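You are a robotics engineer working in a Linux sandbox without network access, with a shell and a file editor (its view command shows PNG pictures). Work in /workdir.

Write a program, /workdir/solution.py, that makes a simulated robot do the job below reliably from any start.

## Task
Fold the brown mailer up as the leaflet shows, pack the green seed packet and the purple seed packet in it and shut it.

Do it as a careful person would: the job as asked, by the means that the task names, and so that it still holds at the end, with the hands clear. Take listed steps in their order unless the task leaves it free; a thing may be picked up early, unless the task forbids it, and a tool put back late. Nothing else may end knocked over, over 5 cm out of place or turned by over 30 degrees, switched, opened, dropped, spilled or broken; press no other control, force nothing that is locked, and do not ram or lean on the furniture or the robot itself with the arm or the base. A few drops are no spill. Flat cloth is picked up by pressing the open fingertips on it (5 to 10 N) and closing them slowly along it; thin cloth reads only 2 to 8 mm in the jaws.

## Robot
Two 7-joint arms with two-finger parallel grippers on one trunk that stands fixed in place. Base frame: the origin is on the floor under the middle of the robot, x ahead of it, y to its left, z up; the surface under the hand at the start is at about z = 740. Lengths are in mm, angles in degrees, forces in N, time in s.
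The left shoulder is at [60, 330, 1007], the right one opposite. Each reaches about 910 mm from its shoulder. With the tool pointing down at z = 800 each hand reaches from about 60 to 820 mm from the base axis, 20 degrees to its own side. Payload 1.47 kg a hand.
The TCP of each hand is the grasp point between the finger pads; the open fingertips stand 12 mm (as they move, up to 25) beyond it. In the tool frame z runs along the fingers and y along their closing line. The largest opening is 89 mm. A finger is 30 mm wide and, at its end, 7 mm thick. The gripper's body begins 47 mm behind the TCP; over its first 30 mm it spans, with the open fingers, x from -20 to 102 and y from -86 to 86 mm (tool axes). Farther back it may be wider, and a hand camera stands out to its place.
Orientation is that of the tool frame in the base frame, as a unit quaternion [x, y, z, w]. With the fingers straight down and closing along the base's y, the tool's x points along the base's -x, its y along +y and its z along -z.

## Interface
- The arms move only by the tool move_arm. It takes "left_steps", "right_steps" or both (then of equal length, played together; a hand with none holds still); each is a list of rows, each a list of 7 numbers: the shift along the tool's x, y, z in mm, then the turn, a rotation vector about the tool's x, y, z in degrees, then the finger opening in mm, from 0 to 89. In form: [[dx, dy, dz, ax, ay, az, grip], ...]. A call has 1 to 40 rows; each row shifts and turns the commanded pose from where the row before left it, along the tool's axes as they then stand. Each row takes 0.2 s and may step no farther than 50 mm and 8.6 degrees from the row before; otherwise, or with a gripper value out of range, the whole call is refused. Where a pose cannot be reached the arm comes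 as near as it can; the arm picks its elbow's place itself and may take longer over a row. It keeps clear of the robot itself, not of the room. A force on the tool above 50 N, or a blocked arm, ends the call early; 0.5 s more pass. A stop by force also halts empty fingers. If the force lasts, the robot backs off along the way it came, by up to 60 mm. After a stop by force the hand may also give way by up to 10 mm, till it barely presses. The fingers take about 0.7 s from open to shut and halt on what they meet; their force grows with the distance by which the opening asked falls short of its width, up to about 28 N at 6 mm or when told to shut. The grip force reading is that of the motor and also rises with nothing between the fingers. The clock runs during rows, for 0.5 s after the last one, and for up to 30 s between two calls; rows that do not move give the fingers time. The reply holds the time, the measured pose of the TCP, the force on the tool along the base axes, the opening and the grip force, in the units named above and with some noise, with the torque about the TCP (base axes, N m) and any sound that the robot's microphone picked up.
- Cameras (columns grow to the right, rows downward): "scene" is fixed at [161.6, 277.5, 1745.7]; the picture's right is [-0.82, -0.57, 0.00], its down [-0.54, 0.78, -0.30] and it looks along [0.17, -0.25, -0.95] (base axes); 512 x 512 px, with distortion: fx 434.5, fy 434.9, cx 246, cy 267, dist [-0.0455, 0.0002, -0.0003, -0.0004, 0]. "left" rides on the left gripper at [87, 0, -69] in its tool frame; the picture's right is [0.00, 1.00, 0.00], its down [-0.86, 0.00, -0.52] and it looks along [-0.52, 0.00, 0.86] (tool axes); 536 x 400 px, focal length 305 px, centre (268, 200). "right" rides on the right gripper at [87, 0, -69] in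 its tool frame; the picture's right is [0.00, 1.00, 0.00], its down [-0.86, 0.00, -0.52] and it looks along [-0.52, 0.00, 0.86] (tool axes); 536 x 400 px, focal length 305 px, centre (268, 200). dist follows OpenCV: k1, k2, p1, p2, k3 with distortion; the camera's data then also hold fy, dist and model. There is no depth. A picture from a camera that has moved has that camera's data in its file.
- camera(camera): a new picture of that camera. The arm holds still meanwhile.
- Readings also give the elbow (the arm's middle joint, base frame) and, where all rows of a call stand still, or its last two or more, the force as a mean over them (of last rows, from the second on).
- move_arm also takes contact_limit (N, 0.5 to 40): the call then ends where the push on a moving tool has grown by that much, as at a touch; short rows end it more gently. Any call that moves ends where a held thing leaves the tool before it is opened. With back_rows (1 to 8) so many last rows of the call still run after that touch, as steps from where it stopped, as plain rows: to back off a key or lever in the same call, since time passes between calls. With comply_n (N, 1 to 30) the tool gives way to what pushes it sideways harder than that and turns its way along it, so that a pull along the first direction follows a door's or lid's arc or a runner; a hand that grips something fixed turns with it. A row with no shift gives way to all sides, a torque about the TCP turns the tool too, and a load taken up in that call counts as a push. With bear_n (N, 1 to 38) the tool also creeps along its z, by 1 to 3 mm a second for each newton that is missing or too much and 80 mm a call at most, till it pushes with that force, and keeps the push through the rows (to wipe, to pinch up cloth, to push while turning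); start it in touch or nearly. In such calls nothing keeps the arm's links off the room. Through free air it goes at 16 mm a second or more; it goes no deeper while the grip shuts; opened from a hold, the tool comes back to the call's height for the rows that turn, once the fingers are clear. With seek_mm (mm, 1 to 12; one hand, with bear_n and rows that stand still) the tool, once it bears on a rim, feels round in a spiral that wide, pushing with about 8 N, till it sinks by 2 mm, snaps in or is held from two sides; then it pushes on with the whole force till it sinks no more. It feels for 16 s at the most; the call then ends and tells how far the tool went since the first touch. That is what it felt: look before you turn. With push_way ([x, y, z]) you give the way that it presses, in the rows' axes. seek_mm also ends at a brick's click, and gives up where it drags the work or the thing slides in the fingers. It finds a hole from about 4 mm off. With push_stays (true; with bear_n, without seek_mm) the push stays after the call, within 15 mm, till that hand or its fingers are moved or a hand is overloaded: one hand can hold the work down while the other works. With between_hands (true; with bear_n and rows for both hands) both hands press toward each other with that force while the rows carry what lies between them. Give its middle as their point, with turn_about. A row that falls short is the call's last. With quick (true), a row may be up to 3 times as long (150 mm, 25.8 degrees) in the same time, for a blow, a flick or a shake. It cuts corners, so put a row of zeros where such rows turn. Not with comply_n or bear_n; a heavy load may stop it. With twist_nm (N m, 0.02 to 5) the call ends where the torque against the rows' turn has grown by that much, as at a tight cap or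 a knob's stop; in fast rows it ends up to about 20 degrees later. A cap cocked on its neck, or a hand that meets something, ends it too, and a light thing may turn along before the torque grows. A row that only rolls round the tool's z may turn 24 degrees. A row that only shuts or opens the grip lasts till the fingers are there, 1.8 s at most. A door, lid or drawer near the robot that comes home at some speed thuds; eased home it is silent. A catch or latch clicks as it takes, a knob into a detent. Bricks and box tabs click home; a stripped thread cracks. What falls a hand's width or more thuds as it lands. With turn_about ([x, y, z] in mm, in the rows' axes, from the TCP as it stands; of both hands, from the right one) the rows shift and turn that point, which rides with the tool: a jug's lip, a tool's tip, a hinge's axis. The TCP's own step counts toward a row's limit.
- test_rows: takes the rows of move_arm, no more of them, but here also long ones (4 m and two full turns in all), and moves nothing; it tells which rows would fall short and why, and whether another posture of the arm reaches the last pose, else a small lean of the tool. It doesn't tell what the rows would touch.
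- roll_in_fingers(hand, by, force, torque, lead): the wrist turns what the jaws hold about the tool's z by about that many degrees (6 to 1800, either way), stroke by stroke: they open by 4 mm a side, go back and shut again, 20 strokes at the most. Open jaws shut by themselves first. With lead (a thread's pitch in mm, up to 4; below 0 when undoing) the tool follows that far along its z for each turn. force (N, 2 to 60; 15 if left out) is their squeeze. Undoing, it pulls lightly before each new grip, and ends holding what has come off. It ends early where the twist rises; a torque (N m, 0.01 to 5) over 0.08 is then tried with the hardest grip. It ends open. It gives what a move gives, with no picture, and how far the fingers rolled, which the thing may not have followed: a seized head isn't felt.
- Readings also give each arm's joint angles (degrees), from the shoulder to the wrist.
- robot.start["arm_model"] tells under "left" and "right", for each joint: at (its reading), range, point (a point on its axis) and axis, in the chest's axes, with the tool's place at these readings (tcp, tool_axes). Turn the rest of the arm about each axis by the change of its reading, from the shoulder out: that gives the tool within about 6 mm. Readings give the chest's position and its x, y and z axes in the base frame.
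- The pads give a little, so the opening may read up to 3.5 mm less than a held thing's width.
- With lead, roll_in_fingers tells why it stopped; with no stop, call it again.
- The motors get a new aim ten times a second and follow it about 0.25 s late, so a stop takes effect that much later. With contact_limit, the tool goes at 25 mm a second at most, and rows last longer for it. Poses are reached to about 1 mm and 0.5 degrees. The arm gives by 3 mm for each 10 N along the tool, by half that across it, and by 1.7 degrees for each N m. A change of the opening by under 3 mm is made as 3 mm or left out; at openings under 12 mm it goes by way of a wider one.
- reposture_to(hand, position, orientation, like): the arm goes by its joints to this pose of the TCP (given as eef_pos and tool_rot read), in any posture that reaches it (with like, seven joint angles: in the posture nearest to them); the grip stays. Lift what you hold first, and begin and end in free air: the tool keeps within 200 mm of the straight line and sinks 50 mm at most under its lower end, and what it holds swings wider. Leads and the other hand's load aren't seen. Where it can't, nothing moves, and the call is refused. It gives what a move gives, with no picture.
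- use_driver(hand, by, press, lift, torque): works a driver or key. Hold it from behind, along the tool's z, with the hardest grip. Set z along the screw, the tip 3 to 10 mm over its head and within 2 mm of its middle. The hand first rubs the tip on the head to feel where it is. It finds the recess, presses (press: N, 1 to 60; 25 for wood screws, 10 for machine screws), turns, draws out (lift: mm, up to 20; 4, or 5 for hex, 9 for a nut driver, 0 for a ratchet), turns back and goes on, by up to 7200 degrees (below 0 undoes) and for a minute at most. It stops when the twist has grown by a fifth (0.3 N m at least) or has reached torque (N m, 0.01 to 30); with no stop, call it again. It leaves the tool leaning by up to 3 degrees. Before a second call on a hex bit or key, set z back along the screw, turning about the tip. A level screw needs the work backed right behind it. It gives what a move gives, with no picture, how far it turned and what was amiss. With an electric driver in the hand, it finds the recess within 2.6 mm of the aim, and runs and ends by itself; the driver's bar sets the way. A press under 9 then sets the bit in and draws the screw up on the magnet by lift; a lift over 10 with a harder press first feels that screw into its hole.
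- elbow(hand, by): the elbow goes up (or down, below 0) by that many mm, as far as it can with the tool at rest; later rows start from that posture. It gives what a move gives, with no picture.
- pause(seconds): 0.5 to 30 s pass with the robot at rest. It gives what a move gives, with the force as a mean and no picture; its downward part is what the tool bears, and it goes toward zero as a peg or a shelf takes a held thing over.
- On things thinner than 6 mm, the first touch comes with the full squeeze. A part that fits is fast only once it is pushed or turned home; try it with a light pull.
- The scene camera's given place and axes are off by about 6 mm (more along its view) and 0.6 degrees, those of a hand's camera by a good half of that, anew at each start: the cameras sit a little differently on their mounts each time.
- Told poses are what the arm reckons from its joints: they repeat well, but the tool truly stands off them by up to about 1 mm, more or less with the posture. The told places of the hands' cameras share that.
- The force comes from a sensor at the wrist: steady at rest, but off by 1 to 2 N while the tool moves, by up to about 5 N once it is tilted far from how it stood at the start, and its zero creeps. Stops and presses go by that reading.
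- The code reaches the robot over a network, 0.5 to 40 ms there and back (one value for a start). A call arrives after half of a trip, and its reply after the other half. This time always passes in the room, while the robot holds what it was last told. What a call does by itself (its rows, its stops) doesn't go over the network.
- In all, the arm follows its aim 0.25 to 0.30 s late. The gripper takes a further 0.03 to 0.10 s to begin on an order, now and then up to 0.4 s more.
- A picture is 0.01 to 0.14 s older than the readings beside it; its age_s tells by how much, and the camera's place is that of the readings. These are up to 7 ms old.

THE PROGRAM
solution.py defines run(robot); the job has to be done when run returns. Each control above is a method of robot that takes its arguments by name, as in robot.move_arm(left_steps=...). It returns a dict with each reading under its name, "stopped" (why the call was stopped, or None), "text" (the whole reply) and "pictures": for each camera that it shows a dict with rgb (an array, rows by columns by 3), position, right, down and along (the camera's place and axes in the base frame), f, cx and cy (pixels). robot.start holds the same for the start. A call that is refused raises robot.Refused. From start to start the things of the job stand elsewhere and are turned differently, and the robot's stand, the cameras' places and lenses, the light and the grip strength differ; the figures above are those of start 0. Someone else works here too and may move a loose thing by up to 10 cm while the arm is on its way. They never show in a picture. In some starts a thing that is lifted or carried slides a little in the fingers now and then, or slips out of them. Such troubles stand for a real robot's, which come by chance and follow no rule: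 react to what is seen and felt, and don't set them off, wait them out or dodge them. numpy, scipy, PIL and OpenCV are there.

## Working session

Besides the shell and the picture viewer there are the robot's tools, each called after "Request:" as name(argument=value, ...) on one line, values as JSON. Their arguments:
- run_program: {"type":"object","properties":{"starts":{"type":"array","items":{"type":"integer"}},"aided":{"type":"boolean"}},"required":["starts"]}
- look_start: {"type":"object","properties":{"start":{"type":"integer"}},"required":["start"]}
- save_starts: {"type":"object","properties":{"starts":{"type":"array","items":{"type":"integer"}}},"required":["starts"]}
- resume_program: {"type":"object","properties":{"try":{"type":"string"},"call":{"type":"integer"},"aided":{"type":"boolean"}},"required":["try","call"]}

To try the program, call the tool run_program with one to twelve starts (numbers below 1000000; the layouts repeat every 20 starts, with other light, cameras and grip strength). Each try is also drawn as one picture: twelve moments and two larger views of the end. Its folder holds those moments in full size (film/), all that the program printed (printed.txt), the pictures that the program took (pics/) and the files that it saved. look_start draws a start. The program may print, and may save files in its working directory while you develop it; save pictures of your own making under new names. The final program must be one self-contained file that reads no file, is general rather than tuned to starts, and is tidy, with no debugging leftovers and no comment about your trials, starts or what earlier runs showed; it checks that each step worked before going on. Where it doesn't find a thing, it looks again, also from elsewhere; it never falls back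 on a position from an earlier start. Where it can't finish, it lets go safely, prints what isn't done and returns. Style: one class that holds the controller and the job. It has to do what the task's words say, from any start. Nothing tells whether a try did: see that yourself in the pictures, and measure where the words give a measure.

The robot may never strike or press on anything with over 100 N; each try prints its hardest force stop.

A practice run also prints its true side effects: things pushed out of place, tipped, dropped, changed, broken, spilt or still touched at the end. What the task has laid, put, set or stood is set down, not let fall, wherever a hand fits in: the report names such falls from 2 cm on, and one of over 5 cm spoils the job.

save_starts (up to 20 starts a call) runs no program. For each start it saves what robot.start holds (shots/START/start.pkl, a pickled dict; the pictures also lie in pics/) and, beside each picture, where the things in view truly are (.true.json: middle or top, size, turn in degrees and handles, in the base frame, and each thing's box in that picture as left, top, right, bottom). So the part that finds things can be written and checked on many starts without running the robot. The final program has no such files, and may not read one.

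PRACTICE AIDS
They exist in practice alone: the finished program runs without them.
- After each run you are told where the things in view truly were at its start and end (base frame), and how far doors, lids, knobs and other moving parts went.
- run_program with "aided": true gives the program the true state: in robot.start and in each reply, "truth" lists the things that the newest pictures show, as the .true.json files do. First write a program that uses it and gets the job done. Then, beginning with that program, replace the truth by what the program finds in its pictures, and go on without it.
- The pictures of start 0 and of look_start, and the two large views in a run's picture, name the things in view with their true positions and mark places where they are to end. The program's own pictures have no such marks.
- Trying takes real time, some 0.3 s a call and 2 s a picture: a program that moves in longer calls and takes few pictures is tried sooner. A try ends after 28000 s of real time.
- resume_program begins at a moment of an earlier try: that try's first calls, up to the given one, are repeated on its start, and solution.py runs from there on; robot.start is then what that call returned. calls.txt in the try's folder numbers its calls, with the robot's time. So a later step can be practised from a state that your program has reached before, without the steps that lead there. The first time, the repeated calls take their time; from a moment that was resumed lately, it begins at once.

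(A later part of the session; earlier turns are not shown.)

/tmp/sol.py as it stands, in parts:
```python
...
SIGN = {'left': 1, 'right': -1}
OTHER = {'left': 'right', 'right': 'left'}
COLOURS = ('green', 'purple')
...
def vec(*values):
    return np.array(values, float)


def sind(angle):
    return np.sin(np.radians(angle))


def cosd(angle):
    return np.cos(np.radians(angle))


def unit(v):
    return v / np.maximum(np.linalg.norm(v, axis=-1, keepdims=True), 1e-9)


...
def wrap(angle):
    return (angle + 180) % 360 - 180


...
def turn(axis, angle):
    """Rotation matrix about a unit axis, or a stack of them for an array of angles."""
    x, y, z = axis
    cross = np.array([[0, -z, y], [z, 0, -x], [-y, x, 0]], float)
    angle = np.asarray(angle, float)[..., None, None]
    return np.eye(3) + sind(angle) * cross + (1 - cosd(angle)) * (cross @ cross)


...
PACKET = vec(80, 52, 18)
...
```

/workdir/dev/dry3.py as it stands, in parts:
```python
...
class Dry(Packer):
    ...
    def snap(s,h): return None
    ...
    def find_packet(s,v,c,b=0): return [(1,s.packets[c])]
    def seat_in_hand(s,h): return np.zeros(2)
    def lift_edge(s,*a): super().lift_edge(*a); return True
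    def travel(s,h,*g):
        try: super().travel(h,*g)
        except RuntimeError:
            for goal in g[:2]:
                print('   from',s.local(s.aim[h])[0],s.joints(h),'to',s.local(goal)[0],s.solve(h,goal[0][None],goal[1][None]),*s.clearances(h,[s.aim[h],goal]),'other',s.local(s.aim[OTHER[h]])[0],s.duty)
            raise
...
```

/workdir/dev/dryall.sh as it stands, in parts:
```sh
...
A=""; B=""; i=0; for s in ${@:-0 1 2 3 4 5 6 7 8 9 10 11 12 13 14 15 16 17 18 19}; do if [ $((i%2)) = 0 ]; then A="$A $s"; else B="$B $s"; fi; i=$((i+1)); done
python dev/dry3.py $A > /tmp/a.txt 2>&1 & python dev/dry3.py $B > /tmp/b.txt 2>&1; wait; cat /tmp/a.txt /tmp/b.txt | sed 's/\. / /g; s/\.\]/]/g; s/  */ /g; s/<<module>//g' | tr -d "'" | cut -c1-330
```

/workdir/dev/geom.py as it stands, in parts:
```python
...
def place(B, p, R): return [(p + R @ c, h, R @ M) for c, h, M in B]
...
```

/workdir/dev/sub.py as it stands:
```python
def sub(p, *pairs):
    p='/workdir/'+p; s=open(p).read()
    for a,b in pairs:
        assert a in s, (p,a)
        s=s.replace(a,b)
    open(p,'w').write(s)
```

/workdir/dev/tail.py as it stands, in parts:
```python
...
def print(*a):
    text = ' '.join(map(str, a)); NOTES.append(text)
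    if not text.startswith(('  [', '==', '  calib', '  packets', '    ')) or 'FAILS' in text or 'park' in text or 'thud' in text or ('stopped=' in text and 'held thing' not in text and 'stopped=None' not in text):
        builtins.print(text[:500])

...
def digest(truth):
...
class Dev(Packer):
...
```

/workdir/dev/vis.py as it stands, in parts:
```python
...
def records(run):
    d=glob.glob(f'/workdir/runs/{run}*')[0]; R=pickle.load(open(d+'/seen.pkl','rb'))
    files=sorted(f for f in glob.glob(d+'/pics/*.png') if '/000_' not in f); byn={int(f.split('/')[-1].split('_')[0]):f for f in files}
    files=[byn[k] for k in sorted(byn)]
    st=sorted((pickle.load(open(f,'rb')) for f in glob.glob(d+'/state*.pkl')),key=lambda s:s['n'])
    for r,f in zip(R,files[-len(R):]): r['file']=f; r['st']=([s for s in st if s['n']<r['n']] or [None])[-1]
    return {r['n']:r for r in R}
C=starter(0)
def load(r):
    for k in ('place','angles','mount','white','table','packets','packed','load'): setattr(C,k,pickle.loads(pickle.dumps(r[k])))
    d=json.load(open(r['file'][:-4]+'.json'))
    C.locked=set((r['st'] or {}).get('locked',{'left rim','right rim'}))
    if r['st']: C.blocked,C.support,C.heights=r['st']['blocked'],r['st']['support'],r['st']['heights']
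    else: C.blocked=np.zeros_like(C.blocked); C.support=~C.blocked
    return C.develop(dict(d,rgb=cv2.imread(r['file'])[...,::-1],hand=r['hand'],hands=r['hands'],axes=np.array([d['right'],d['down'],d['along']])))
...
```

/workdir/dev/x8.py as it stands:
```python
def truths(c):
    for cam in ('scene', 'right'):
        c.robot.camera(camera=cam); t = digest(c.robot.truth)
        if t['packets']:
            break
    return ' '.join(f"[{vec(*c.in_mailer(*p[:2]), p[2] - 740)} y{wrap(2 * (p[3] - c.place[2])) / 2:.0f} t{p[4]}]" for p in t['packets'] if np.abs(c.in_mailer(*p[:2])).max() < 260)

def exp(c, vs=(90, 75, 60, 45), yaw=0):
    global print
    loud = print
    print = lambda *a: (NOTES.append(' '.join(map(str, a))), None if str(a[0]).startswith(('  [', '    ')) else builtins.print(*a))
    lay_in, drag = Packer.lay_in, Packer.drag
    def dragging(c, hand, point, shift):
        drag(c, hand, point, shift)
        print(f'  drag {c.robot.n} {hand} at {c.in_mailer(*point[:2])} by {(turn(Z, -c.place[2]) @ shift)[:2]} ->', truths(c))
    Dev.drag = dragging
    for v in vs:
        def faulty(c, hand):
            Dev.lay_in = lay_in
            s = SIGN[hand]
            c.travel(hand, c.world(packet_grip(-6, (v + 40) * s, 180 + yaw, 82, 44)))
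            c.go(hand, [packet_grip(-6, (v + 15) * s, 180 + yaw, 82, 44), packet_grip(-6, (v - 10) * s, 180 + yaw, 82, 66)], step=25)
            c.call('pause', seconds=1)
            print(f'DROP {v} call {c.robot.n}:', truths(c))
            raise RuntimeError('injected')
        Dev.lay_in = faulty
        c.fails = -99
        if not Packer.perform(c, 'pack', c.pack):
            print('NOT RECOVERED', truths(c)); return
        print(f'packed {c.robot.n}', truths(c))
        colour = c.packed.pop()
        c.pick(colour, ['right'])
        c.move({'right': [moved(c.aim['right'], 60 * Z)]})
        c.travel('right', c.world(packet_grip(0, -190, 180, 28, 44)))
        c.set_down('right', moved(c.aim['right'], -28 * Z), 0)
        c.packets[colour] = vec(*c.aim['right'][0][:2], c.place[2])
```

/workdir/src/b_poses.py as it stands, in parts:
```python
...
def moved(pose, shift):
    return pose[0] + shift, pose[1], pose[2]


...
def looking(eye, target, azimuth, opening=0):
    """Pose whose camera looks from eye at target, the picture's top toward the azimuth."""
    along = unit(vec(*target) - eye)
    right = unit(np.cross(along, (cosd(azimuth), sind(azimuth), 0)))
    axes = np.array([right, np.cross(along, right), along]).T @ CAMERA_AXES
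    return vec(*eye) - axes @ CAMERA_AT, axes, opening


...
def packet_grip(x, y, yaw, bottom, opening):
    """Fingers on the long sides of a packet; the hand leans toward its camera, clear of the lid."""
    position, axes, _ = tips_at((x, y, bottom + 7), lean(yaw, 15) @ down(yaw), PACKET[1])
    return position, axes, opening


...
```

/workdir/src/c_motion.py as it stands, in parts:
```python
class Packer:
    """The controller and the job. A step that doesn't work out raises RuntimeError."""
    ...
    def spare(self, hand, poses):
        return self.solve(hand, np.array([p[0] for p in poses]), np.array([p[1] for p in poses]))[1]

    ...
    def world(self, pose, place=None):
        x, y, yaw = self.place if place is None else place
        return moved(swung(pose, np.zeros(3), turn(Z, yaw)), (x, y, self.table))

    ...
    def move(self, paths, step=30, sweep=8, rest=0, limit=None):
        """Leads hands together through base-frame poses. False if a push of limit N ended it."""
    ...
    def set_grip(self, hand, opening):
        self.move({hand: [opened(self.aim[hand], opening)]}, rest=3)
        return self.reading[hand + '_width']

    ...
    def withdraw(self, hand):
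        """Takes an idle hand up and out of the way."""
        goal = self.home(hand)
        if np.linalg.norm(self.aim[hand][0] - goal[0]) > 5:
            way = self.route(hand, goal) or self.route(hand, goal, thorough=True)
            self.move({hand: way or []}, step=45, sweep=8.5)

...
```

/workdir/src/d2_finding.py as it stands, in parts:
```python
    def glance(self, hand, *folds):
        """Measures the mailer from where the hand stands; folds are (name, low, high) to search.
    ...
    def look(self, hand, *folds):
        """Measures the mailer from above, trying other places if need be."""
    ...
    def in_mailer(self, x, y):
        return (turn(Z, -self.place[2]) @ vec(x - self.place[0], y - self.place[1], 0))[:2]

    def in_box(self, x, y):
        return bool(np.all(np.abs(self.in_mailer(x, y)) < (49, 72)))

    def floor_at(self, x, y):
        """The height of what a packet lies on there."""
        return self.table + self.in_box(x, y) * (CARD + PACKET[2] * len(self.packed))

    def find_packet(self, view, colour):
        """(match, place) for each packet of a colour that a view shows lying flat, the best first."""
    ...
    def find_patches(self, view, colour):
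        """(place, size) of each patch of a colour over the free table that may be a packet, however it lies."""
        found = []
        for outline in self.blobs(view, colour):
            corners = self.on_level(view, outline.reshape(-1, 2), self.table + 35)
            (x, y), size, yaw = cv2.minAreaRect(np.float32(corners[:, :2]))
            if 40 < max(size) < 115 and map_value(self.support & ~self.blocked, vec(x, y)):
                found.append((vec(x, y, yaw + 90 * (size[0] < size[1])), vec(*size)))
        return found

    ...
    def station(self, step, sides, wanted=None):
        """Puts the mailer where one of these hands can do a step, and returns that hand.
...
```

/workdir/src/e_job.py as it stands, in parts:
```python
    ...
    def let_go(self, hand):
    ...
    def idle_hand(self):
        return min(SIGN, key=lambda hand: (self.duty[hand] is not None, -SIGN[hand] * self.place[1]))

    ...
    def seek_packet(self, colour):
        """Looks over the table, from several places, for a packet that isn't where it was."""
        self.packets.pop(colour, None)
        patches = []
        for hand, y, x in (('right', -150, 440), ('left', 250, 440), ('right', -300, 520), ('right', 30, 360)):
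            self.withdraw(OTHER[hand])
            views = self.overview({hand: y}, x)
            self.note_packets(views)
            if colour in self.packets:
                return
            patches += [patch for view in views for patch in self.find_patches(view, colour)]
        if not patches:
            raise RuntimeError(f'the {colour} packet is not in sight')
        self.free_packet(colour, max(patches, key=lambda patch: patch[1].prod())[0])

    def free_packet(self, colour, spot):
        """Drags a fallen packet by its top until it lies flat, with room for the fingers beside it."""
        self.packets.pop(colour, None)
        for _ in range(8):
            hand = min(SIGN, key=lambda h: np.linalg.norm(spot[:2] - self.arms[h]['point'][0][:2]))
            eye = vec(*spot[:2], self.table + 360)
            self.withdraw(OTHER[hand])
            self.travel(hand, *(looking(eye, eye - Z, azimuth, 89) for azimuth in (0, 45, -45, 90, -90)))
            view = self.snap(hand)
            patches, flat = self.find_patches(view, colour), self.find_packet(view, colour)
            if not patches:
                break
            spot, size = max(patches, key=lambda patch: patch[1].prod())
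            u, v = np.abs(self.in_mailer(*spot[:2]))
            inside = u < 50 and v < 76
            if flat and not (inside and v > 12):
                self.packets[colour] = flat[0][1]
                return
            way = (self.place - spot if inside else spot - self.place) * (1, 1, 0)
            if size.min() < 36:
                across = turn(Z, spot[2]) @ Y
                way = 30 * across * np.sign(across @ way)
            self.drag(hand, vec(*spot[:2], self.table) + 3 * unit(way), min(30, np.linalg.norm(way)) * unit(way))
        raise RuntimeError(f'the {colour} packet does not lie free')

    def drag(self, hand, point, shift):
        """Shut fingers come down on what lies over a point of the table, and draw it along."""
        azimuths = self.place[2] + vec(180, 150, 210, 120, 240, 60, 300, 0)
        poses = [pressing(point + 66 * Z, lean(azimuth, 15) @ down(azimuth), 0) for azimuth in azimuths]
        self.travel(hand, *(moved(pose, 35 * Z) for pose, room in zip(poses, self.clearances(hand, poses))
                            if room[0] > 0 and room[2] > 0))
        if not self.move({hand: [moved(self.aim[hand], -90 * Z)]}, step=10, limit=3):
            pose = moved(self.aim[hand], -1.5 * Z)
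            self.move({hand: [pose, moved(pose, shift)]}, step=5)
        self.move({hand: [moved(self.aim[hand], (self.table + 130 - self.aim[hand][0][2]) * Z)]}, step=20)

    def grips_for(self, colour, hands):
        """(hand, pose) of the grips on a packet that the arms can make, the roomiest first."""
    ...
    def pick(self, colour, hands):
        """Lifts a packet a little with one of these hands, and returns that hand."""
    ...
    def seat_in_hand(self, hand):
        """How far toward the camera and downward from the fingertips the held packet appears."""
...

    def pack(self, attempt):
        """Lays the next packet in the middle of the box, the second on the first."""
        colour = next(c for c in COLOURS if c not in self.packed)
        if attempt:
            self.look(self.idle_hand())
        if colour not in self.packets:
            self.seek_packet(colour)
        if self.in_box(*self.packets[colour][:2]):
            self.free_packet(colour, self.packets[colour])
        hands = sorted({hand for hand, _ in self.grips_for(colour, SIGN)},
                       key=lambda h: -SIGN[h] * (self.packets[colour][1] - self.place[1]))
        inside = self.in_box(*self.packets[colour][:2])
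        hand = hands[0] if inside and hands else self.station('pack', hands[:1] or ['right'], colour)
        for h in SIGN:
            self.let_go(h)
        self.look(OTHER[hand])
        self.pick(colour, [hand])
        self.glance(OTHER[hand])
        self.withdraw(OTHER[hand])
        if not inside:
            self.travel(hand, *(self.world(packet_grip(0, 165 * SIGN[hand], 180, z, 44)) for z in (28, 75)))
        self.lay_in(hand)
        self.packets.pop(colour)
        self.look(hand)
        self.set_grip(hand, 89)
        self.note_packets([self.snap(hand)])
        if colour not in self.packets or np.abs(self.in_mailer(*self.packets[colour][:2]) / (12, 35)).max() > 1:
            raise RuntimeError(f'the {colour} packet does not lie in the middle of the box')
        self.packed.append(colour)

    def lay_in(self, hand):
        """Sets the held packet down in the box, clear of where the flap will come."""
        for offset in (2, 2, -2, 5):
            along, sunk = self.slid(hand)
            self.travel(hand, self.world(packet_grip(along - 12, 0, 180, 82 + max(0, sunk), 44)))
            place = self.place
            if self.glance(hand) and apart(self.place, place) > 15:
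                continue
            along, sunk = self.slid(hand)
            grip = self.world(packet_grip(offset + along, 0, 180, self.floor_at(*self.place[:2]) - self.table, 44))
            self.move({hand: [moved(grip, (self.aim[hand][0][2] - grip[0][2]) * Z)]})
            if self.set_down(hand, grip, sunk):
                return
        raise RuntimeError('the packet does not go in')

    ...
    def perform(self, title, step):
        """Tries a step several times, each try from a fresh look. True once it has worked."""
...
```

View /tmp/m.png

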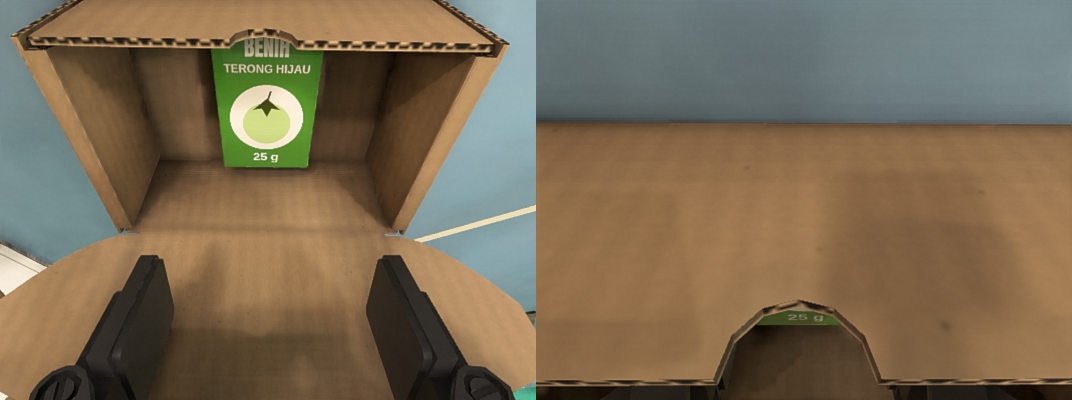

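```bash
cd /workdir; cat > dev/inb.py <<'EOF'
"""inb.py RUN...: estimates of packets in the box against truth"""
import sys,re; RUNS=[a for a in sys.argv[1:] if '=' not in a]; __name__='x'
exec(open('/workdir/dev/vis.py').read())
for run in RUNS:
    R=records(run); d=glob.glob(f'/workdir/runs/{run}*')[0]; print(run[4:],end=' ')
    for k,colour in ((8,'green'),(9,'purple')):
        try: n=pickle.load(open(d+f'/state{k}.pkl','rb'))['n']
        except Exception: continue
        r=R[max(m for m in R if m<=n)]; v=load(r); f=C.find_packet(v,colour); t=r['truth']
        tp=t['place'] if t['place'] is not None else C.place
        P=[p for p in t['packets'] if abs(p[2]-740-12-18*(k-8))<3]
        if not f or not P: print('none',end=' | '); continue
        e=vec(*C.in_mailer(*f[0][1][:2]),wrap(2*(f[0][1][2]-C.place[2]))/2); true=vec(*(turn(Z,-tp[2])@vec(P[0][0]-tp[0],P[0][1]-tp[1],0))[:2],wrap(2*(P[0][3]-tp[2]))/2)
        print(f'true {true} err {e-true} m{f[0][0]:.2f}',end=' | ')
    print()
EOF
python dev/inb.py $(ls runs | grep -E '^07[6789]')
```

```text
start200 true [ 2.1 -0.6  0. ] err [-0.   3.1  0.5] m0.93 | true [-0.8 -1.2  1. ] err [0.1 2.5 1.3] m0.93 | 
start201 true [ 7.  -1.7  0. ] err [-0.7  4.4  0.9] m0.90 | true [-0.9 -0.3  0. ] err [-0.6  2.8  0.5] m0.92 | 
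start205 true [ 2.4 -4.5  0. ] err [-0.6  3.3 -0.1] m0.92 | true [ 1.9 -2.3  0. ] err [-1.9  1.5  2.7] m0.79 | 
start209 true [ 1.6  1.3 -1. ] err [-0.7  2.   2.1] m0.93 | true [ 1.3 -1.6  0. ] err [-1.7  1.4  2.1] m0.92 | 
start217 true [-3.7  2.5  0. ] err [-0.7  3.2 -1.8] m0.90 | true [-0.5  0.9  0. ] err [-0.8  4.9  1. ] m0.90 | 
start219 true [2.2 0.5 0. ] err [-1.5 -0.1 -0.2] m0.96 | true [4.5 2.4 0. ] err [-1.8  1.7  0.4] m0.93 | 
start202 true [ 0.6 -0.8  0. ] err [-1.2  4.7  0.3] m0.90 | true [ 0.6 -0.8  0. ] err [-1.2  4.4  0.8] m0.91 | 
start203 true [ 4.1 -1.1  0. ] err [-0.4  3.   0.7] m0.93 | true [0.7 2.7 0. ] err [-1.3  2.3  2. ] m0.93 | 
start204 true [2.  0.3 0. ] err [-1.5  2.7 -0.8] m0.93 | true [1.  0.2 0. ] err [-1.9  1.1  0.1] m0.94 | 
start206 true [ 0.6 -0.8  0. ] err [-1.3  1.4  0.4] m0.93 | true [ 1.3 -1.5 -1. ] err [-1.5  1.3  2.6] m0.95 | 
start207 true [ 3.3 -1.4  0. ] err [-1.6  3.1  0.3] m0.93 | true [ 0.8  1.2 -1. ] err [-1.5  2.4  1.1] m0.93 | 
start208 true [ 1.3 -1.5 -1. ] err [-2.   3.7  0.2] m0.93 | true [ 2.1 -0.9  0. ] err [-0.8  2.9  1.7] m0.92 | 
start210 true [0. 0. 0.] err [-0.5  3.4  0.4] m0.90 | true [-0.8 -0.6  0. ] err [0.5 4.5 1.4] m0.88 | 
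start211 true [ 2.  -0.3  0. ] err [-1.9  3.8  0.2] m0.93 | true [0. 0. 0.] err [-0.9  3.1  0.7] m0.94 | 
start212 true [-2.1 -2.4  0. ] err [-0.3  5.1  1. ] m0.92 | true [-2.2 -0.1  0. ] err [-0.7  4.7  1.2] m0.91 | 
start213 true [ 3.  -0.5  0. ] err [-1.7  3.1  1.6] m0.93 | true [ 1.6 -2.3  0. ] err [-1.1  5.   3.2] m0.88 | 
start214 true [ 1.3 -1.5  1. ] err [-0.9  1.2 -0.7] m0.94 | true [2.3 1.9 0. ] err [-2.   1.7  0.7] m0.93 | 
start215 true [3.3 1.4 0. ] err [-1.6  4.6  1.1] m0.92 | true [ 3.3  1.4 -1. ] err [-1.6  3.6  1.9] m0.92 | 
start216 true [ 1.5 -2.6  0. ] err [-1.4  5.  -0.5] m0.92 | true [-0.2 -3.6  1. ] err [-0.8  4.2  0.7] m0.92 | 
start218 true [0. 0. 0.] err [-0.5  4.  -0.5] m0.92 | true [ 1.4 -0.1  0. ] err [-1.   4.2  1.6] m0.91 | 
start221 true [-1.2 -1.9  0. ] err [-1.3  4.3  1.2] m0.92 | true [0.9 2.1 0. ] err [-1.8  2.2  0.6] m0.93 | 
start228 true [-0.1 -1.4  0. ] err [-0.9  1.5  0.9] m0.94 | true [ 0.6 -0.8  0. ] err [-1.7  0.5  1. ] m0.93 | 
start229 true [-1.7 -4.7  0. ] err [-1.6  4.2  0.5] m0.92 | true [ 1.8 -3.8  0. ] err [-1.2  5.8  1.1] m0.88 | 
start230 true [-2.4 -3.3  0. ] err [1.5 5.  0.6] m0.89 | true [-0.1 -1.4  0. ] err [0.7 3.6 1.7] m0.89 | 
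start233 true [0.6 2.1 0. ] err [-1.3  2.7  0.7] m0.92 | true [2.  0.3 0. ] err [-1.3  4.1  1.2] m0.92 | 
start238 true [-0.9 -2.1  0. ] err [-0.5  4.1 -0.1] m0.92 | true [ 1.  -1.7  0. ] err [-1.9  4.2  1.7] m0.90 | 
```

```bash
cd /workdir; python - <<'EOF'
import re
p='/workdir/src/e_job.py'; s=open(p).read()
a=s.index('    def free_packet('); b=s.index('    def drag(')
s=s[:a]+'''    def look_down(self, spot):
        """A picture of a spot near the mailer from as straight above as an arm gets."""
        hand = min(SIGN, key=lambda h: np.linalg.norm(spot[:2] - self.arms[h]['point'][0][:2]))
        target = vec(*spot[:2], self.table)
        homeward = unit((self.arms[hand]['point'][0] - target) * (1, 1, 0))
        poses = [looking(target + 340 * Z + aside * homeward, target, azimuth, 89)
                 for aside in (0, 60, 120) for azimuth in (0, 45, -45, 90, -90)]
        self.withdraw(OTHER[hand])
        self.travel(hand, *(pose for pose, spare in zip(poses, self.spare(hand, poses)) if spare > 15))
        self.glance(hand)
        return self.snap(hand)

    def settle(self, colour, spot):
        """Drags a packet until it lies flat; in the box, in the middle and clear of where the flap will come."""
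        for _ in range(8):
            view = self.look_down(spot)
            self.packets.pop(colour, None)
            patches, flat = self.find_patches(view, colour), self.find_packet(view, colour)
            if not patches:
                break
            spot, size = (flat[0][1], PACKET[:2]) if flat else max(patches, key=lambda patch: patch[1].prod())
            (u, v), askew = self.in_mailer(*spot[:2]), spot[2] - self.place[2]
            inside, forward = abs(u) < 50 and abs(v) < 76, size @ np.abs([cosd(askew), sind(askew)]) / 2 - u > 45
            if flat and not (inside and (forward or abs(v) > 12)):
                self.packets[colour] = spot
                return
            way = turn(Z, self.place[2]) @ (vec(12 * forward, -v, 0) if inside else vec(u, v, 0))
            if size[1] < 36:
                across = turn(Z, spot[2]) @ Y
                way = 30 * across * np.sign(across @ way)
            point = vec(*spot[:2], self.table) + 3 * unit(way)
            self.drag(view['hand'], point, np.clip(np.linalg.norm(way), 10, 30) * unit(way))
        raise RuntimeError(f'the {colour} packet does not lie as it should')

'''+s[b:]
a=s.index('    def pack(self'); b=s.index('    def lay_in(')
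s=s[:a]+'''    def pack(self, attempt):
        """Lays the next packet in the middle of the box, the second on the first."""
        colour = next(c for c in COLOURS if c not in self.packed)
        if attempt:
            self.look(self.idle_hand())
        if colour not in self.packets:
            self.seek_packet(colour)
        if not self.in_box(*self.packets[colour][:2]):
            hands = sorted({hand for hand, _ in self.grips_for(colour, SIGN)},
                           key=lambda h: -SIGN[h] * (self.packets[colour][1] - self.place[1]))
            hand = self.station('pack', hands[:1] or ['right'], colour)
            for h in SIGN:
                self.let_go(h)
            self.look(OTHER[hand])
            self.pick(colour, [hand])
            self.glance(OTHER[hand])
            self.withdraw(OTHER[hand])
            self.travel(hand, *(self.world(packet_grip(0, 165 * SIGN[hand], 180, z, 44)) for z in (28, 75)))
            self.lay_in(hand)
        self.settle(colour, self.place)
        if not self.in_box(*self.packets[colour][:2]):
            raise RuntimeError(f'the {colour} packet is not in the box')
        self.packed.append(colour)

'''+s[b:]
s=s.replace("self.free_packet(colour, max(","self.settle(colour, max(")
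s=s.replace('''"""Sets the held packet down in the box, clear of where the flap will come."""''','''"""Sets the held packet down in the box, a little nearer to its back than to its front."""''')
s=s.replace("for offset in (2, 2, -2, 5):","for offset in (2.5, 2.5, -1, 5):")
open(p,'w').write(s)
exec(open('/workdir/dev/sub.py').read())
sub('src/d2_finding.py',("found.append((vec(x, y, yaw + 90 * (size[0] < size[1])), vec(*size)))","found.append((vec(x, y, yaw + 90 * (size[0] < size[1])), vec(max(size), min(size))))"))
sub('dev/x8.py',('''        c.pick(colour, ['right'])
        c.move({'right': [moved(c.aim['right'], 60 * Z)]})
''','''        x, y, yaw = c.packets[colour]
        grip = packet_grip(x, y, c.place[2] + 180 + wrap(2 * (yaw - c.place[2])) / 2, c.floor_at(x, y), 76)
        c.travel('right', moved(grip, 70 * Z)); c.move({'right': [grip]}, limit=6); c.load['right'] = colour; c.set_grip('right', 44)
        c.move({'right': [moved(c.aim['right'], 80 * Z)]})
'''),("packet_grip(0, -190, 180, 28, 44)","packet_grip(0, -215, 180, 28, 44)"))
sub('dev/dry3.py',("    def seat_in_hand(s,h)","    def settle(s,c,spot): s.look_down(spot); s.packets[c]=s.place.copy()\n    def seat_in_hand(s,h)"))
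EOF
python dev/mk3.py 079_start230 466 x8 "vs=(80,70,60,50,40)"
```

```text
(no output)
```

Request:
resume_program(try="079_start230", call=466, aided=true)

```text
start 230: the program ran to its end; ended at 1292 s after 403 calls; force stops 0; side effects: none; picture: runs/081_start230/film.png
truly, at the start (base frame, mm): brown mailer middle [436.0, 16.0, 741.0], turned -103.0 degrees; seed packet middle [452.0, -254.0, 749.0], turned 145.0 degrees; brown mailer inside top [440.0, 15.0, 743.0], turned -103.0 degrees; seed packet middle [622.0, -222.0, 749.0], turned 75.0 degrees; drive brush middle [536.0, -373.0, 769.0], turned -90.0 degrees; short brush middle [520.0, -441.0, 769.0], turned -90.0 degrees; roller rest middle [520.0, -406.0, 747.0], turned -90.0 degrees; bearing keeper middle [409.0, -556.0, 758.0], turned 0.0 degrees; brown mailer front wall middle [359.0, 34.0, 741.0], turned to 0.0 degrees (shut 90.0, open 0.0); brown mailer right inner wall middle [396.0, -155.0, 741.0], turned to -0.0 degrees (shut 90.0, open 0.0); brown mailer left front ear middle [382.0, 128.0, 741.0], turned to -0.0 degrees (shut 90.0, open 0.0); bearing keeper middle [357.0, -556.0, 758.0], turned 0.0 degrees; brown mailer left outer wall middle [461.0, 122.0, 741.0], turned to -0.0 degrees (shut 90.0, open 0.0); brown mailer left wall top middle [468.0, 155.0, 741.0], turned to -0.0 degrees (shut 90.0, open 0.0); brown mailer right wall top middle [403.0, -123.0, 741.0], turned to -0.0 degrees (shut 90.0, open 0.0); brown mailer right front ear middle [338.0, -60.0, 741.0], turned to -0.0 degrees (shut 90.0, open 0.0)
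truly, at the end (base frame, mm): brown mailer middle [489.0, 87.0, 741.0], turned -29.0 degrees; seed packet middle [488.0, 99.0, 752.0], turned 64.0 degrees; brown mailer inside top [491.0, 90.0, 743.0], turned -29.0 degrees; seed packet middle [622.0, -222.0, 749.0], turned 75.0 degrees; bearing keeper middle [357.0, -556.0, 758.0], turned 0.0 degrees; short slat middle [495.0, 413.0, 770.0], turned 0.0 degrees; bearing keeper middle [409.0, -556.0, 758.0], turned 0.0 degrees; divider middle [495.0, 311.0, 789.0], turned 0.0 degrees; short slat middle [495.0, 447.0, 770.0], turned 0.0 degrees; short slat middle [495.0, 379.0, 770.0], turned 0.0 degrees; brown mailer left lid wing middle [436.0, 174.0, 850.0], turned to 0.8 degrees (shut 90.0, open 0.0); short slat middle [495.0, 345.0, 770.0], turned 0.0 degrees; short slat holder middle [495.0, 379.0, 750.0], turned -90.0 degrees; brown mailer tuck flap middle [515.0, 133.0, 924.0], turned to -0.0 degrees (shut 90.0, open 0.0); splash guard middle [416.0, -690.0, 790.0], turned -90.0 degrees; brown mailer lid middle [514.0, 131.0, 850.0], turned to -1.5 degrees (shut 90.0, open 0.0)
truly, parts that move: brown mailer front wall turns from 90 (shut) to 0 (open) degrees: 0 at the start, 0 to 90.6 on the way, 90.3 at the end; brown mailer right inner wall turns from 90 (shut) to 0 (open) degrees: -0 at the start, -0 to 86.9 on the way, 86.9 at the end; brown mailer left front ear turns from 90 (shut) to 0 (open) degrees: -0 at the start, -0 to 89.4 on the way, 89.4 at the end; brown mailer left outer wall turns from 90 (shut) to 0 (open) degrees: -0 at the start, -0 to 89.6 on the way, 89.6 at the end; brown mailer left wall top turns from 90 (shut) to 0 (open) degrees: -0 at the start, -0 to 93.7 on the way, 93.6 at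 the end; brown mailer right wall top turns from 90 (shut) to 0 (open) degrees: -0 at the start, -0 to 92.9 on the way, 92.4 at the end; brown mailer right front ear turns from 90 (shut) to 0 (open) degrees: -0 at the start, -0 to 89.4 on the way, 89.4 at the end; brown mailer right outer wall turns from 90 (shut) to 0 (open) degrees: 89.5 at the start, 89.5 to 89.6 on the way, 89.6 at the end
== 7 exp call 466 t=0 cpu=0
DROP 80 call 495: [[ -13.5 -105.    26. ] y78 t90] [[ -32.9 -229.8    9. ] y-45 t0]
pack: injected
  drag 556 right at [ -15.  -106.3] by [ -6.4 -29.3] -> [[ -19.2 -138.1    9. ] y-13 t180] [[ -32.1 -228.7    9. ] y-45 t0]
packed 635 [[-1.7  2.4 12. ] y1 t180] [[-178.2 -219.1    9. ] y-75 t0]
DROP 70 call 675: [[ -24.3 -108.2   39. ] y84 t123] [[-177.9 -218.4    9. ] y-75 t0]
pack: injected
  drag 734 right at [ -29.7 -106.3] by [ -8.1 -28.9] -> [[ -34.  -140.7    9. ] y89 t180] [[-181.7 -214.4    9. ] y-76 t0]
packed 807 [[ 0.3  1.7 12. ] y-0 t180]
DROP 60 call 847: [[10.8  7.2 12. ] y-87 t0]
pack: injected
packed 866 [[ 9.7  6.7 12. ] y-87 t0]
Traceback (most recent call last):
  File "solution.py", line 2373, in job
    if not self.perform(title, step):
           ~~~~~~~~~~~~^^^^^^^^^^^^^
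  File "solution.py", line 2444, in <lambda>
    c.perform = lambda title, step: step(0)
                                    ~~~~^^^
  File "solution.py", line 2442, in step
    exp(c, **{'vs': (80, 70, 60, 50, 40)})
    ~~~^^^^^^^^^^^^^^^^^^^^^^^^^^^^^^^^^^^
  File "solution.py", line 2430, in exp
    c.travel('right', moved(grip, 70 * Z)); c.move({'right': [grip]}, limit=6); c.load['right'] = colour; c.set_grip('right', 44)
    ~~~~~~~~^^^^^^^^^^^^^^^^^^^^^^^^^^^^^^
  File "solution.py", line 918, in travel
    raise RuntimeError(f'the {hand} hand finds no free way')
RuntimeError: the right hand finds no free way
```

```bash
cd /workdir; python - <<'EOF'
p='/workdir/dev/x8.py'; s=open(p).read()
s=s.replace("def exp(c, vs=(90, 75, 60, 45), yaw=0):","def exp(c, vs=(90, 75, 60, 45), yaw=0, finish=1):")
s=s.replace("    for v in vs:\n","    for v, following in zip(vs, (*vs[1:], None)):\n        if v is None:\n            continue\n")
s=s.replace("        colour = c.packed.pop()\n        x, y, yaw = c.packets[colour]\n","""        x, y, yaw_ = c.packets[c.packed[-1]]
        if following is None:
            continue
        if abs(wrap(2 * (yaw_ - c.place[2]))) > 30:
            print('lies across')
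            if len(c.packed) == 2:
                break
            continue
        colour = c.packed.pop()
""").replace("wrap(2 * (yaw - c.place[2])) / 2, c.floor_at","wrap(2 * (yaw_ - c.place[2])) / 2, c.floor_at")
s=s.replace("        Dev.lay_in = faulty\n","        Dev.lay_in = faulty if v else lay_in\n        if len(c.packed) == 2:\n            break\n")
s+='''    if finish and len(c.packed) == 2:
        print('shut', Packer.perform(c, 'wing', c.fold_wing) and Packer.perform(c, 'shut', c.shut), truths(c), digest(c.robot.truth)['angles'].get('lid'))
'''
open(p,'w').write(s)
EOF
python dev/mk3.py 079_start230 466 x8 "vs=(52,44,36,None,62,52,44,36)"
```

```text
(no output)
```

Request:
resume_program(try="079_start230", call=466, aided=true)

```text
start 230: the program ran to its end; ended at 1247 s after 326 calls; force stops 0; side effects: none; picture: runs/082_start230/film.png
truly, at the start (base frame, mm): brown mailer middle [436.0, 16.0, 741.0], turned -103.0 degrees; seed packet middle [452.0, -254.0, 749.0], turned 145.0 degrees; brown mailer inside top [440.0, 15.0, 743.0], turned -103.0 degrees; seed packet middle [622.0, -222.0, 749.0], turned 75.0 degrees; drive brush middle [536.0, -373.0, 769.0], turned -90.0 degrees; short brush middle [520.0, -441.0, 769.0], turned -90.0 degrees; roller rest middle [520.0, -406.0, 747.0], turned -90.0 degrees; bearing keeper middle [409.0, -556.0, 758.0], turned 0.0 degrees; brown mailer front wall middle [359.0, 34.0, 741.0], turned to 0.0 degrees (shut 90.0, open 0.0); brown mailer right inner wall middle [396.0, -155.0, 741.0], turned to -0.0 degrees (shut 90.0, open 0.0); brown mailer left front ear middle [382.0, 128.0, 741.0], turned to -0.0 degrees (shut 90.0, open 0.0); bearing keeper middle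 [357.0, -556.0, 758.0], turned 0.0 degrees; brown mailer left outer wall middle [461.0, 122.0, 741.0], turned to -0.0 degrees (shut 90.0, open 0.0); brown mailer left wall top middle [468.0, 155.0, 741.0], turned to -0.0 degrees (shut 90.0, open 0.0); brown mailer right wall top middle [403.0, -123.0, 741.0], turned to -0.0 degrees (shut 90.0, open 0.0); brown mailer right front ear middle [338.0, -60.0, 741.0], turned to -0.0 degrees (shut 90.0, open 0.0)
truly, at the end (base frame, mm): brown mailer middle [628.0, 160.0, 741.0], turned -38.0 degrees; seed packet middle [625.0, 155.0, 752.0], turned 142.0 degrees; brown mailer inside top [630.0, 164.0, 743.0], turned -38.0 degrees; seed packet middle [621.0, -223.0, 749.0], turned 79.0 degrees; brown mailer tuck flap middle [657.0, 199.0, 924.0], turned to -0.0 degrees (shut 90.0, open 0.0); brown mailer lid middle [658.0, 199.0, 850.0], turned to 0.8 degrees (shut 90.0, open 0.0); brown mailer left lid wing middle [587.0, 254.0, 850.0], turned to 0.8 degrees (shut 90.0, open 0.0); brown mailer left wall top middle [568.0, 206.0, 802.0], turned to 93.7 degrees (shut 90.0, open 0.0); brown mailer right lid wing middle [728.0, 145.0, 850.0], turned to 1.0 degrees (shut 90.0, open 0.0); brown mailer front wall middle [598.0, 122.0, 772.0], turned to 90.2 degrees (shut 90.0, open 0.0); brown mailer right wall top middle [687.0, 115.0, 802.0], turned to 92.8 degrees (shut 90.0, open 0.0); brown mailer left inner wall middle [571.0, 204.0, 772.0], turned to 85.7 degrees (shut 90.0, open 0.0); brown mailer left outer wall middle [565.0, 208.0, 772.0], turned to 89.6 degrees (shut 90.0, open 0.0); brown mailer back wall middle [658.0, 199.0, 772.0], turned to 89.6 degrees (shut 90.0, open 0.0); brown mailer right inner wall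 middle [684.0, 117.0, 773.0], turned to 86.5 degrees (shut 90.0, open 0.0); brown mailer right outer wall middle [690.0, 113.0, 772.0], turned to 89.6 degrees (shut 90.0, open 0.0)
truly, parts that move: brown mailer front wall turns from 90 (shut) to 0 (open) degrees: 0 at the start, 0 to 90.3 on the way, 90.2 at the end; brown mailer right inner wall turns from 90 (shut) to 0 (open) degrees: -0 at the start, -0 to 86.5 on the way, 86.5 at the end; brown mailer left front ear turns from 90 (shut) to 0 (open) degrees: -0 at the start, -0 to 89.4 on the way, 89.4 at the end; brown mailer left outer wall turns from 90 (shut) to 0 (open) degrees: -0 at the start, -0 to 89.6 on the way, 89.6 at the end; brown mailer left wall top turns from 90 (shut) to 0 (open) degrees: -0 at the start, -0 to 93.7 on the way, 93.7 at the end; brown mailer right wall top turns from 90 (shut) to 0 (open) degrees: -0 at the start, -0 to 92.9 on the way, 92.8 at the end; brown mailer right front ear turns from 90 (shut) to 0 (open) degrees: -0 at the start, -0 to 89.4 on the way, 89.4 at the end; brown mailer right outer wall turns from 90 (shut) to 0 (open) degrees: 89.5 at the start, 89.5 to 89.6 on the way, 89.6 at the end
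== 7 exp call 466 t=0 cpu=0
pack: the right hand finds no free way
  drag 577 left at [-3.8 -1. ] by [12.   1.3] -> [[ 3.5 -0.8 12. ] y1 t0] [[-173.9 -198.5    9. ] y-71 t0]
  drag 589 left at [-3.8 -0.9] by [12.   1.2] -> [[ 4.7 -0.8 12. ] y-1 t0] [[-188.4 -194.6    9. ] y-73 t0]
  drag 601 left at [-3.6 -0.8] by [12.   1.1] -> [[ 4.7 -0.9 12. ] y-4 t0] [[-198.6 -194.8    9. ] y-73 t0]
  drag 613 left at [-3.7 -0.9] by [12.   1.2] -> [[ 5.9 -1.1 12. ] y-1 t0] [[-196.7 -207.3    9. ] y-69 t0]
pack: the left hand finds no free way
  drag 636 left at [-3.6 -0.7] by [12.  1.] -> [[ 5.  -1.7 12. ] y-1 t0] [[-207.2 -208.8    9. ] y-69 t0]
  drag 648 left at [-3.5 -0.9] by [12.   1.2] -> [[ 3.3 -1.6 12. ] y1 t0] [[-217.1 -210.1    9. ] y-68 t0]
  drag 660 left at [-3.6 -0.8] by [12.   1.1] -> [[ 4.3 -1.1 12. ] y0 t0] [[-231.2 -204.8    9. ] y-70 t0]
  drag 672 left at [-3.4 -0.8] by [12.   1.1] -> [[ 2.3 -2.3 12. ] y-3 t0] [[-242.1 -203.4    9. ] y-70 t0]
  drag 684 left at [-3.9 -0.9] by [12.   1.2] -> [[ 3.5 -1.9 12. ] y-1 t0] [[-243.3 -211.1    9. ] y-68 t0]
  drag 696 left at [-3.9 -0.9] by [12.   1.2] -> [[ 4.6 -1.7 12. ] y-4 t0] [[-249.2 -215.5    9. ] y-67 t0]
  drag 708 left at [-3.8 -0.8] by [12.   1.1] -> [[ 4.7 -2.5 12. ] y-2 t0] [[-245.1 -231.9    9. ] y-63 t0]
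  drag 720 left at [-3.5 -0.9] by [12.   1.2] -> [[ 3.4 -1.2 12. ] y-0 t0] [[-248.5 -238.     9. ] y-61 t0]
pack: the green packet does not lie as it should
  drag 738 left at [-3.6 -1. ] by [12.   1.3] -> [[ 4.4 -1.4 12. ] y3 t0] [[-258.  -238.1    9. ] y-61 t0]
  drag 750 left at [-3.5 -0.8] by [12.   1.1] -> [[ 4.  -1.1 12. ] y-1 t0]
  drag 762 left at [-3.4 -0.8] by [12.  1.] -> [[ 5.2 -1.2 12. ] y-2 t0]
pack: the left hand finds no free way
  drag 784 left at [-3.7 -1. ] by [12.   1.3] -> [[ 4.2 -0.8 12. ] y0 t0]
pack: the left hand finds no free way
NOT RECOVERED [[-6.8 -1.2 12. ] y-0 t0]
GAVE UP
```

```bash
cd /workdir; head -32 runs/082_start230/notes.txt | cut -c1-200; grep -E "^(49[0-9]|5[0-7][0-9]) " runs/082_start230/log.txt | grep -E "lay_in|set_down|back_off|faulty" | cut -c1-190
```

```text
== 7 exp call 466 t=0 cpu=0
  [475] l sees q=0.74 at [537.1  -6.   29.9] err [ 1.1 -0.  -0.1] 
  [484] in hand [-2.2  1.2] [(453.0, -255.0, 749.0, 235.0, 0), (622.0, -222.0, 749.0, 165.0, 0)]
  [487] l sees q=0.72 at [536.9  -6.1  29.8] err [ 0.9 -0.1 -0.2] 
pack: the right hand finds no free way
     travel:918 < faulty:2419 < pack:1995 [491]
  [506] r sees q=0.83 at [536.2  -6.7  29.6] err [ 0.2 -0.7 -0.4] 
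  [506] bring [536.2  -6.7  29.6] -> [535.  25.  60.] by ['right']
  [510] r sees q=0.55 at [534.2  -6.6  29.8] err [-1.8 -0.6 -0.2] 
  [526] l sees q=0.82 at [535.1  26.   60.4] err [ 0.1 -0.   0.4] 
  [535] l sees q=0.84 at [534.3  25.4  60.4] err [ 0.3 -0.6  0.4] 
  [544] in hand [ 3.7 -7.6] [(619.0, -151.0, 758.0, 33.0, 13), (621.0, -222.0, 749.0, 169.0, 0)]
  [547] l sees q=0.83 at [534.4  25.3  60.4] err [ 0.4 -0.7  0.4] 
  [553] in hand [ 5.9 -8.5] [(674.0, -63.0, 782.0, 242.0, 13), (621.0, -223.0, 749.0, 169.0, 0)]
  [557] r FAILS q=0.53 at [534.4  25.3  60.4] err [ 0.4 -0.7  0.4] 
  [559] in hand [ 6.6 -9.1] [(525.0, 9.0, 837.0, 241.0, 14), (621.0, -223.0, 749.0, 169.0, 0)]
  [570] l sees q=0.89 at [534.6  26.3  60.3] err [0.6 0.3 0.3] 
  drag 577 left at [-3.8 -1. ] by [12.   1.3] -> [[ 3.5 -0.8 12. ] y1 t0] [[-173.9 -198.5    9. ] y-71 t0]
  [582] l sees q=0.89 at [539.1  35.2  61.7] err [ 0.1  0.2 -0.3] 
  drag 589 left at [-3.8 -0.9] by [12.   1.2] -> [[ 4.7 -0.8 12. ] y-1 t0] [[-188.4 -194.6    9. ] y-73 t0]
  [594] l sees q=0.88 at [544.   44.3  61.6] err [-0.   0.3 -0.4] 
  drag 601 left at [-3.6 -0.8] by [12.   1.1] -> [[ 4.7 -0.9 12. ] y-4 t0] [[-198.6 -194.8    9. ] y-73 t0]
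  [606] l sees q=0.88 at [549.   53.6  58.1] err [-0.   0.6  0.1] 
  drag 613 left at [-3.7 -0.9] by [12.   1.2] -> [[ 5.9 -1.1 12. ] y-1 t0] [[-196.7 -207.3    9. ] y-69 t0]
  [618] l sees q=0.65 at [554.8  63.5  57.5] err [-0.2  0.5 -0.5] L=9/1 RWi=-4/1
pack: the left hand finds no free way
     travel:918 < drag:1860 < dragging:2410 < settle:1853 < pack:1996 [620]
  [625] l sees q=0.74 at [554.4  62.6  57.6] err [-0.6 -0.4 -0.4] 
  [629] l sees q=0.89 at [554.9  63.7  57.8] err [-0.1  0.7 -0.2] 
  drag 636 left at [-3.6 -0.7] by [12.  1.] -> [[ 5.  -1.7 12. ] y-1 t0] [[-207.2 -208.8    9. ] y-69 t0]
  [641] l sees q=0.86 at [560.9  73.1  57.4] err [-0.1  0.1  0.4] 
  drag 648 left at [-3.5 -0.9] by [12.   1.2] -> [[ 3.3 -1.6 12. ] y1 t0] [[-217.1 -210.1    9. ] y-68 t0]
492 789s straighten<unwind<back_off<back_off l [ 330.5  420.  1070.6] w0.0 F[ 0.8 -0.3 -0.3] | r [ 613.9 -152.8  796.1] w51.5 F[ 0.5 -0.1  0.6]  
493 790s back_off<back_off l [ 330.   420.4 1070.2] w0.0 F[ 0.  -0.7 -0.6] | r [ 614.3 -152.8  785.6] w51.5 F[0.6 0.2 0.6] stopped in row 1 (right hand): the force on the tool changed by as 
494 792s set_grip<back_off<back_off l [ 330.1  420.4 1070.1] w0.0 F[ 0.2 -0.7 -0.5] | r [ 614.3 -152.7  785.5] w61.7 F[0.4 0.3 0.8]  
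496 794s draw_out<back_off<back_off l [ 330.1  420.4 1070.1] w0.0 F[ 0.2 -0.7 -0.6] | r [ 603.1 -159.6  869.4] w61.7 F[0.5 0.5 0.9]  
498 796s draw_out<unwind<back_off l [ 330.1  420.4 1070.1] w0.0 F[ 0.  -0.5 -0.5] | r [ 591.7 -166.   952.8] w61.7 F[ 0.4 -0.3  0.7]  
500 798s draw_out<unwind<back_off l [ 330.1  420.5 1070.1] w0.0 F[ 0.  -0.6 -0.7] | r [ 580.5 -172.  1036.4] w61.7 F[ 0.5 -0.2  0.8]  
501 802s straighten<unwind<back_off<back_off l [ 330.1  420.5 1070.1] w0.0 F[ 0.  -0.5 -0.6] | r [ 329.9 -419.8 1070.1] w61.7 F[ 0.4 -0.2  1. ]  
555 877s travel<lay_in<pack l [ 329.6  419.6 1070.1] w0.0 F[-0.2 -0.5 -0.5] | r [525.1  10.8 851.7] w53.9 F[0.2 0.3 0.5]  
556 878s snap<snap<glance<glance<lay_in l [ 329.6  419.5 1070.1] w0.0 F[-0.2 -0.4 -0.5] | r [525.1  10.4 851.6] w53.9 F[0.  0.5 0.4]  
560 880s lay_in<pack l [ 329.6  419.4 1070.1] w0.0 F[-0.1 -0.5 -0.5] | r [533.1  22.7 850.7] w53.9 F[0.1 0.2 0.5]  
561 884s set_down<lay_in<pack l [ 329.6  419.5 1070.1] w0.0 F[-0.2 -0.6 -0.4] | r [532.4  22.3 780.9] w53.9 F[-0.2  0.4  0.4]  
562 885s set_down<lay_in<pack l [ 329.6  419.5 1070.1] w0.0 F[-0.1 -0.6 -0.5] | r [532.8  21.7 775.1] w53.9 F[-0.3  0.5  0.5] stopped in row 4 (right hand): the force on the tool changed by 
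563 887s set_grip<set_down<lay_in l [ 329.6  419.5 1070.1] w0.0 F[ 0.  -0.6 -0.4] | r [532.9  21.8 775.1] w61.7 F[-0.1  0.3  0.4]  
564 888s set_down<lay_in<pack l [ 329.6  419.5 1070.1] w0.0 F[-0.2 -0.5 -0.6] | r [532.8  21.6 850.5] w61.7 F[-0.2  0.4  0.5]  
```

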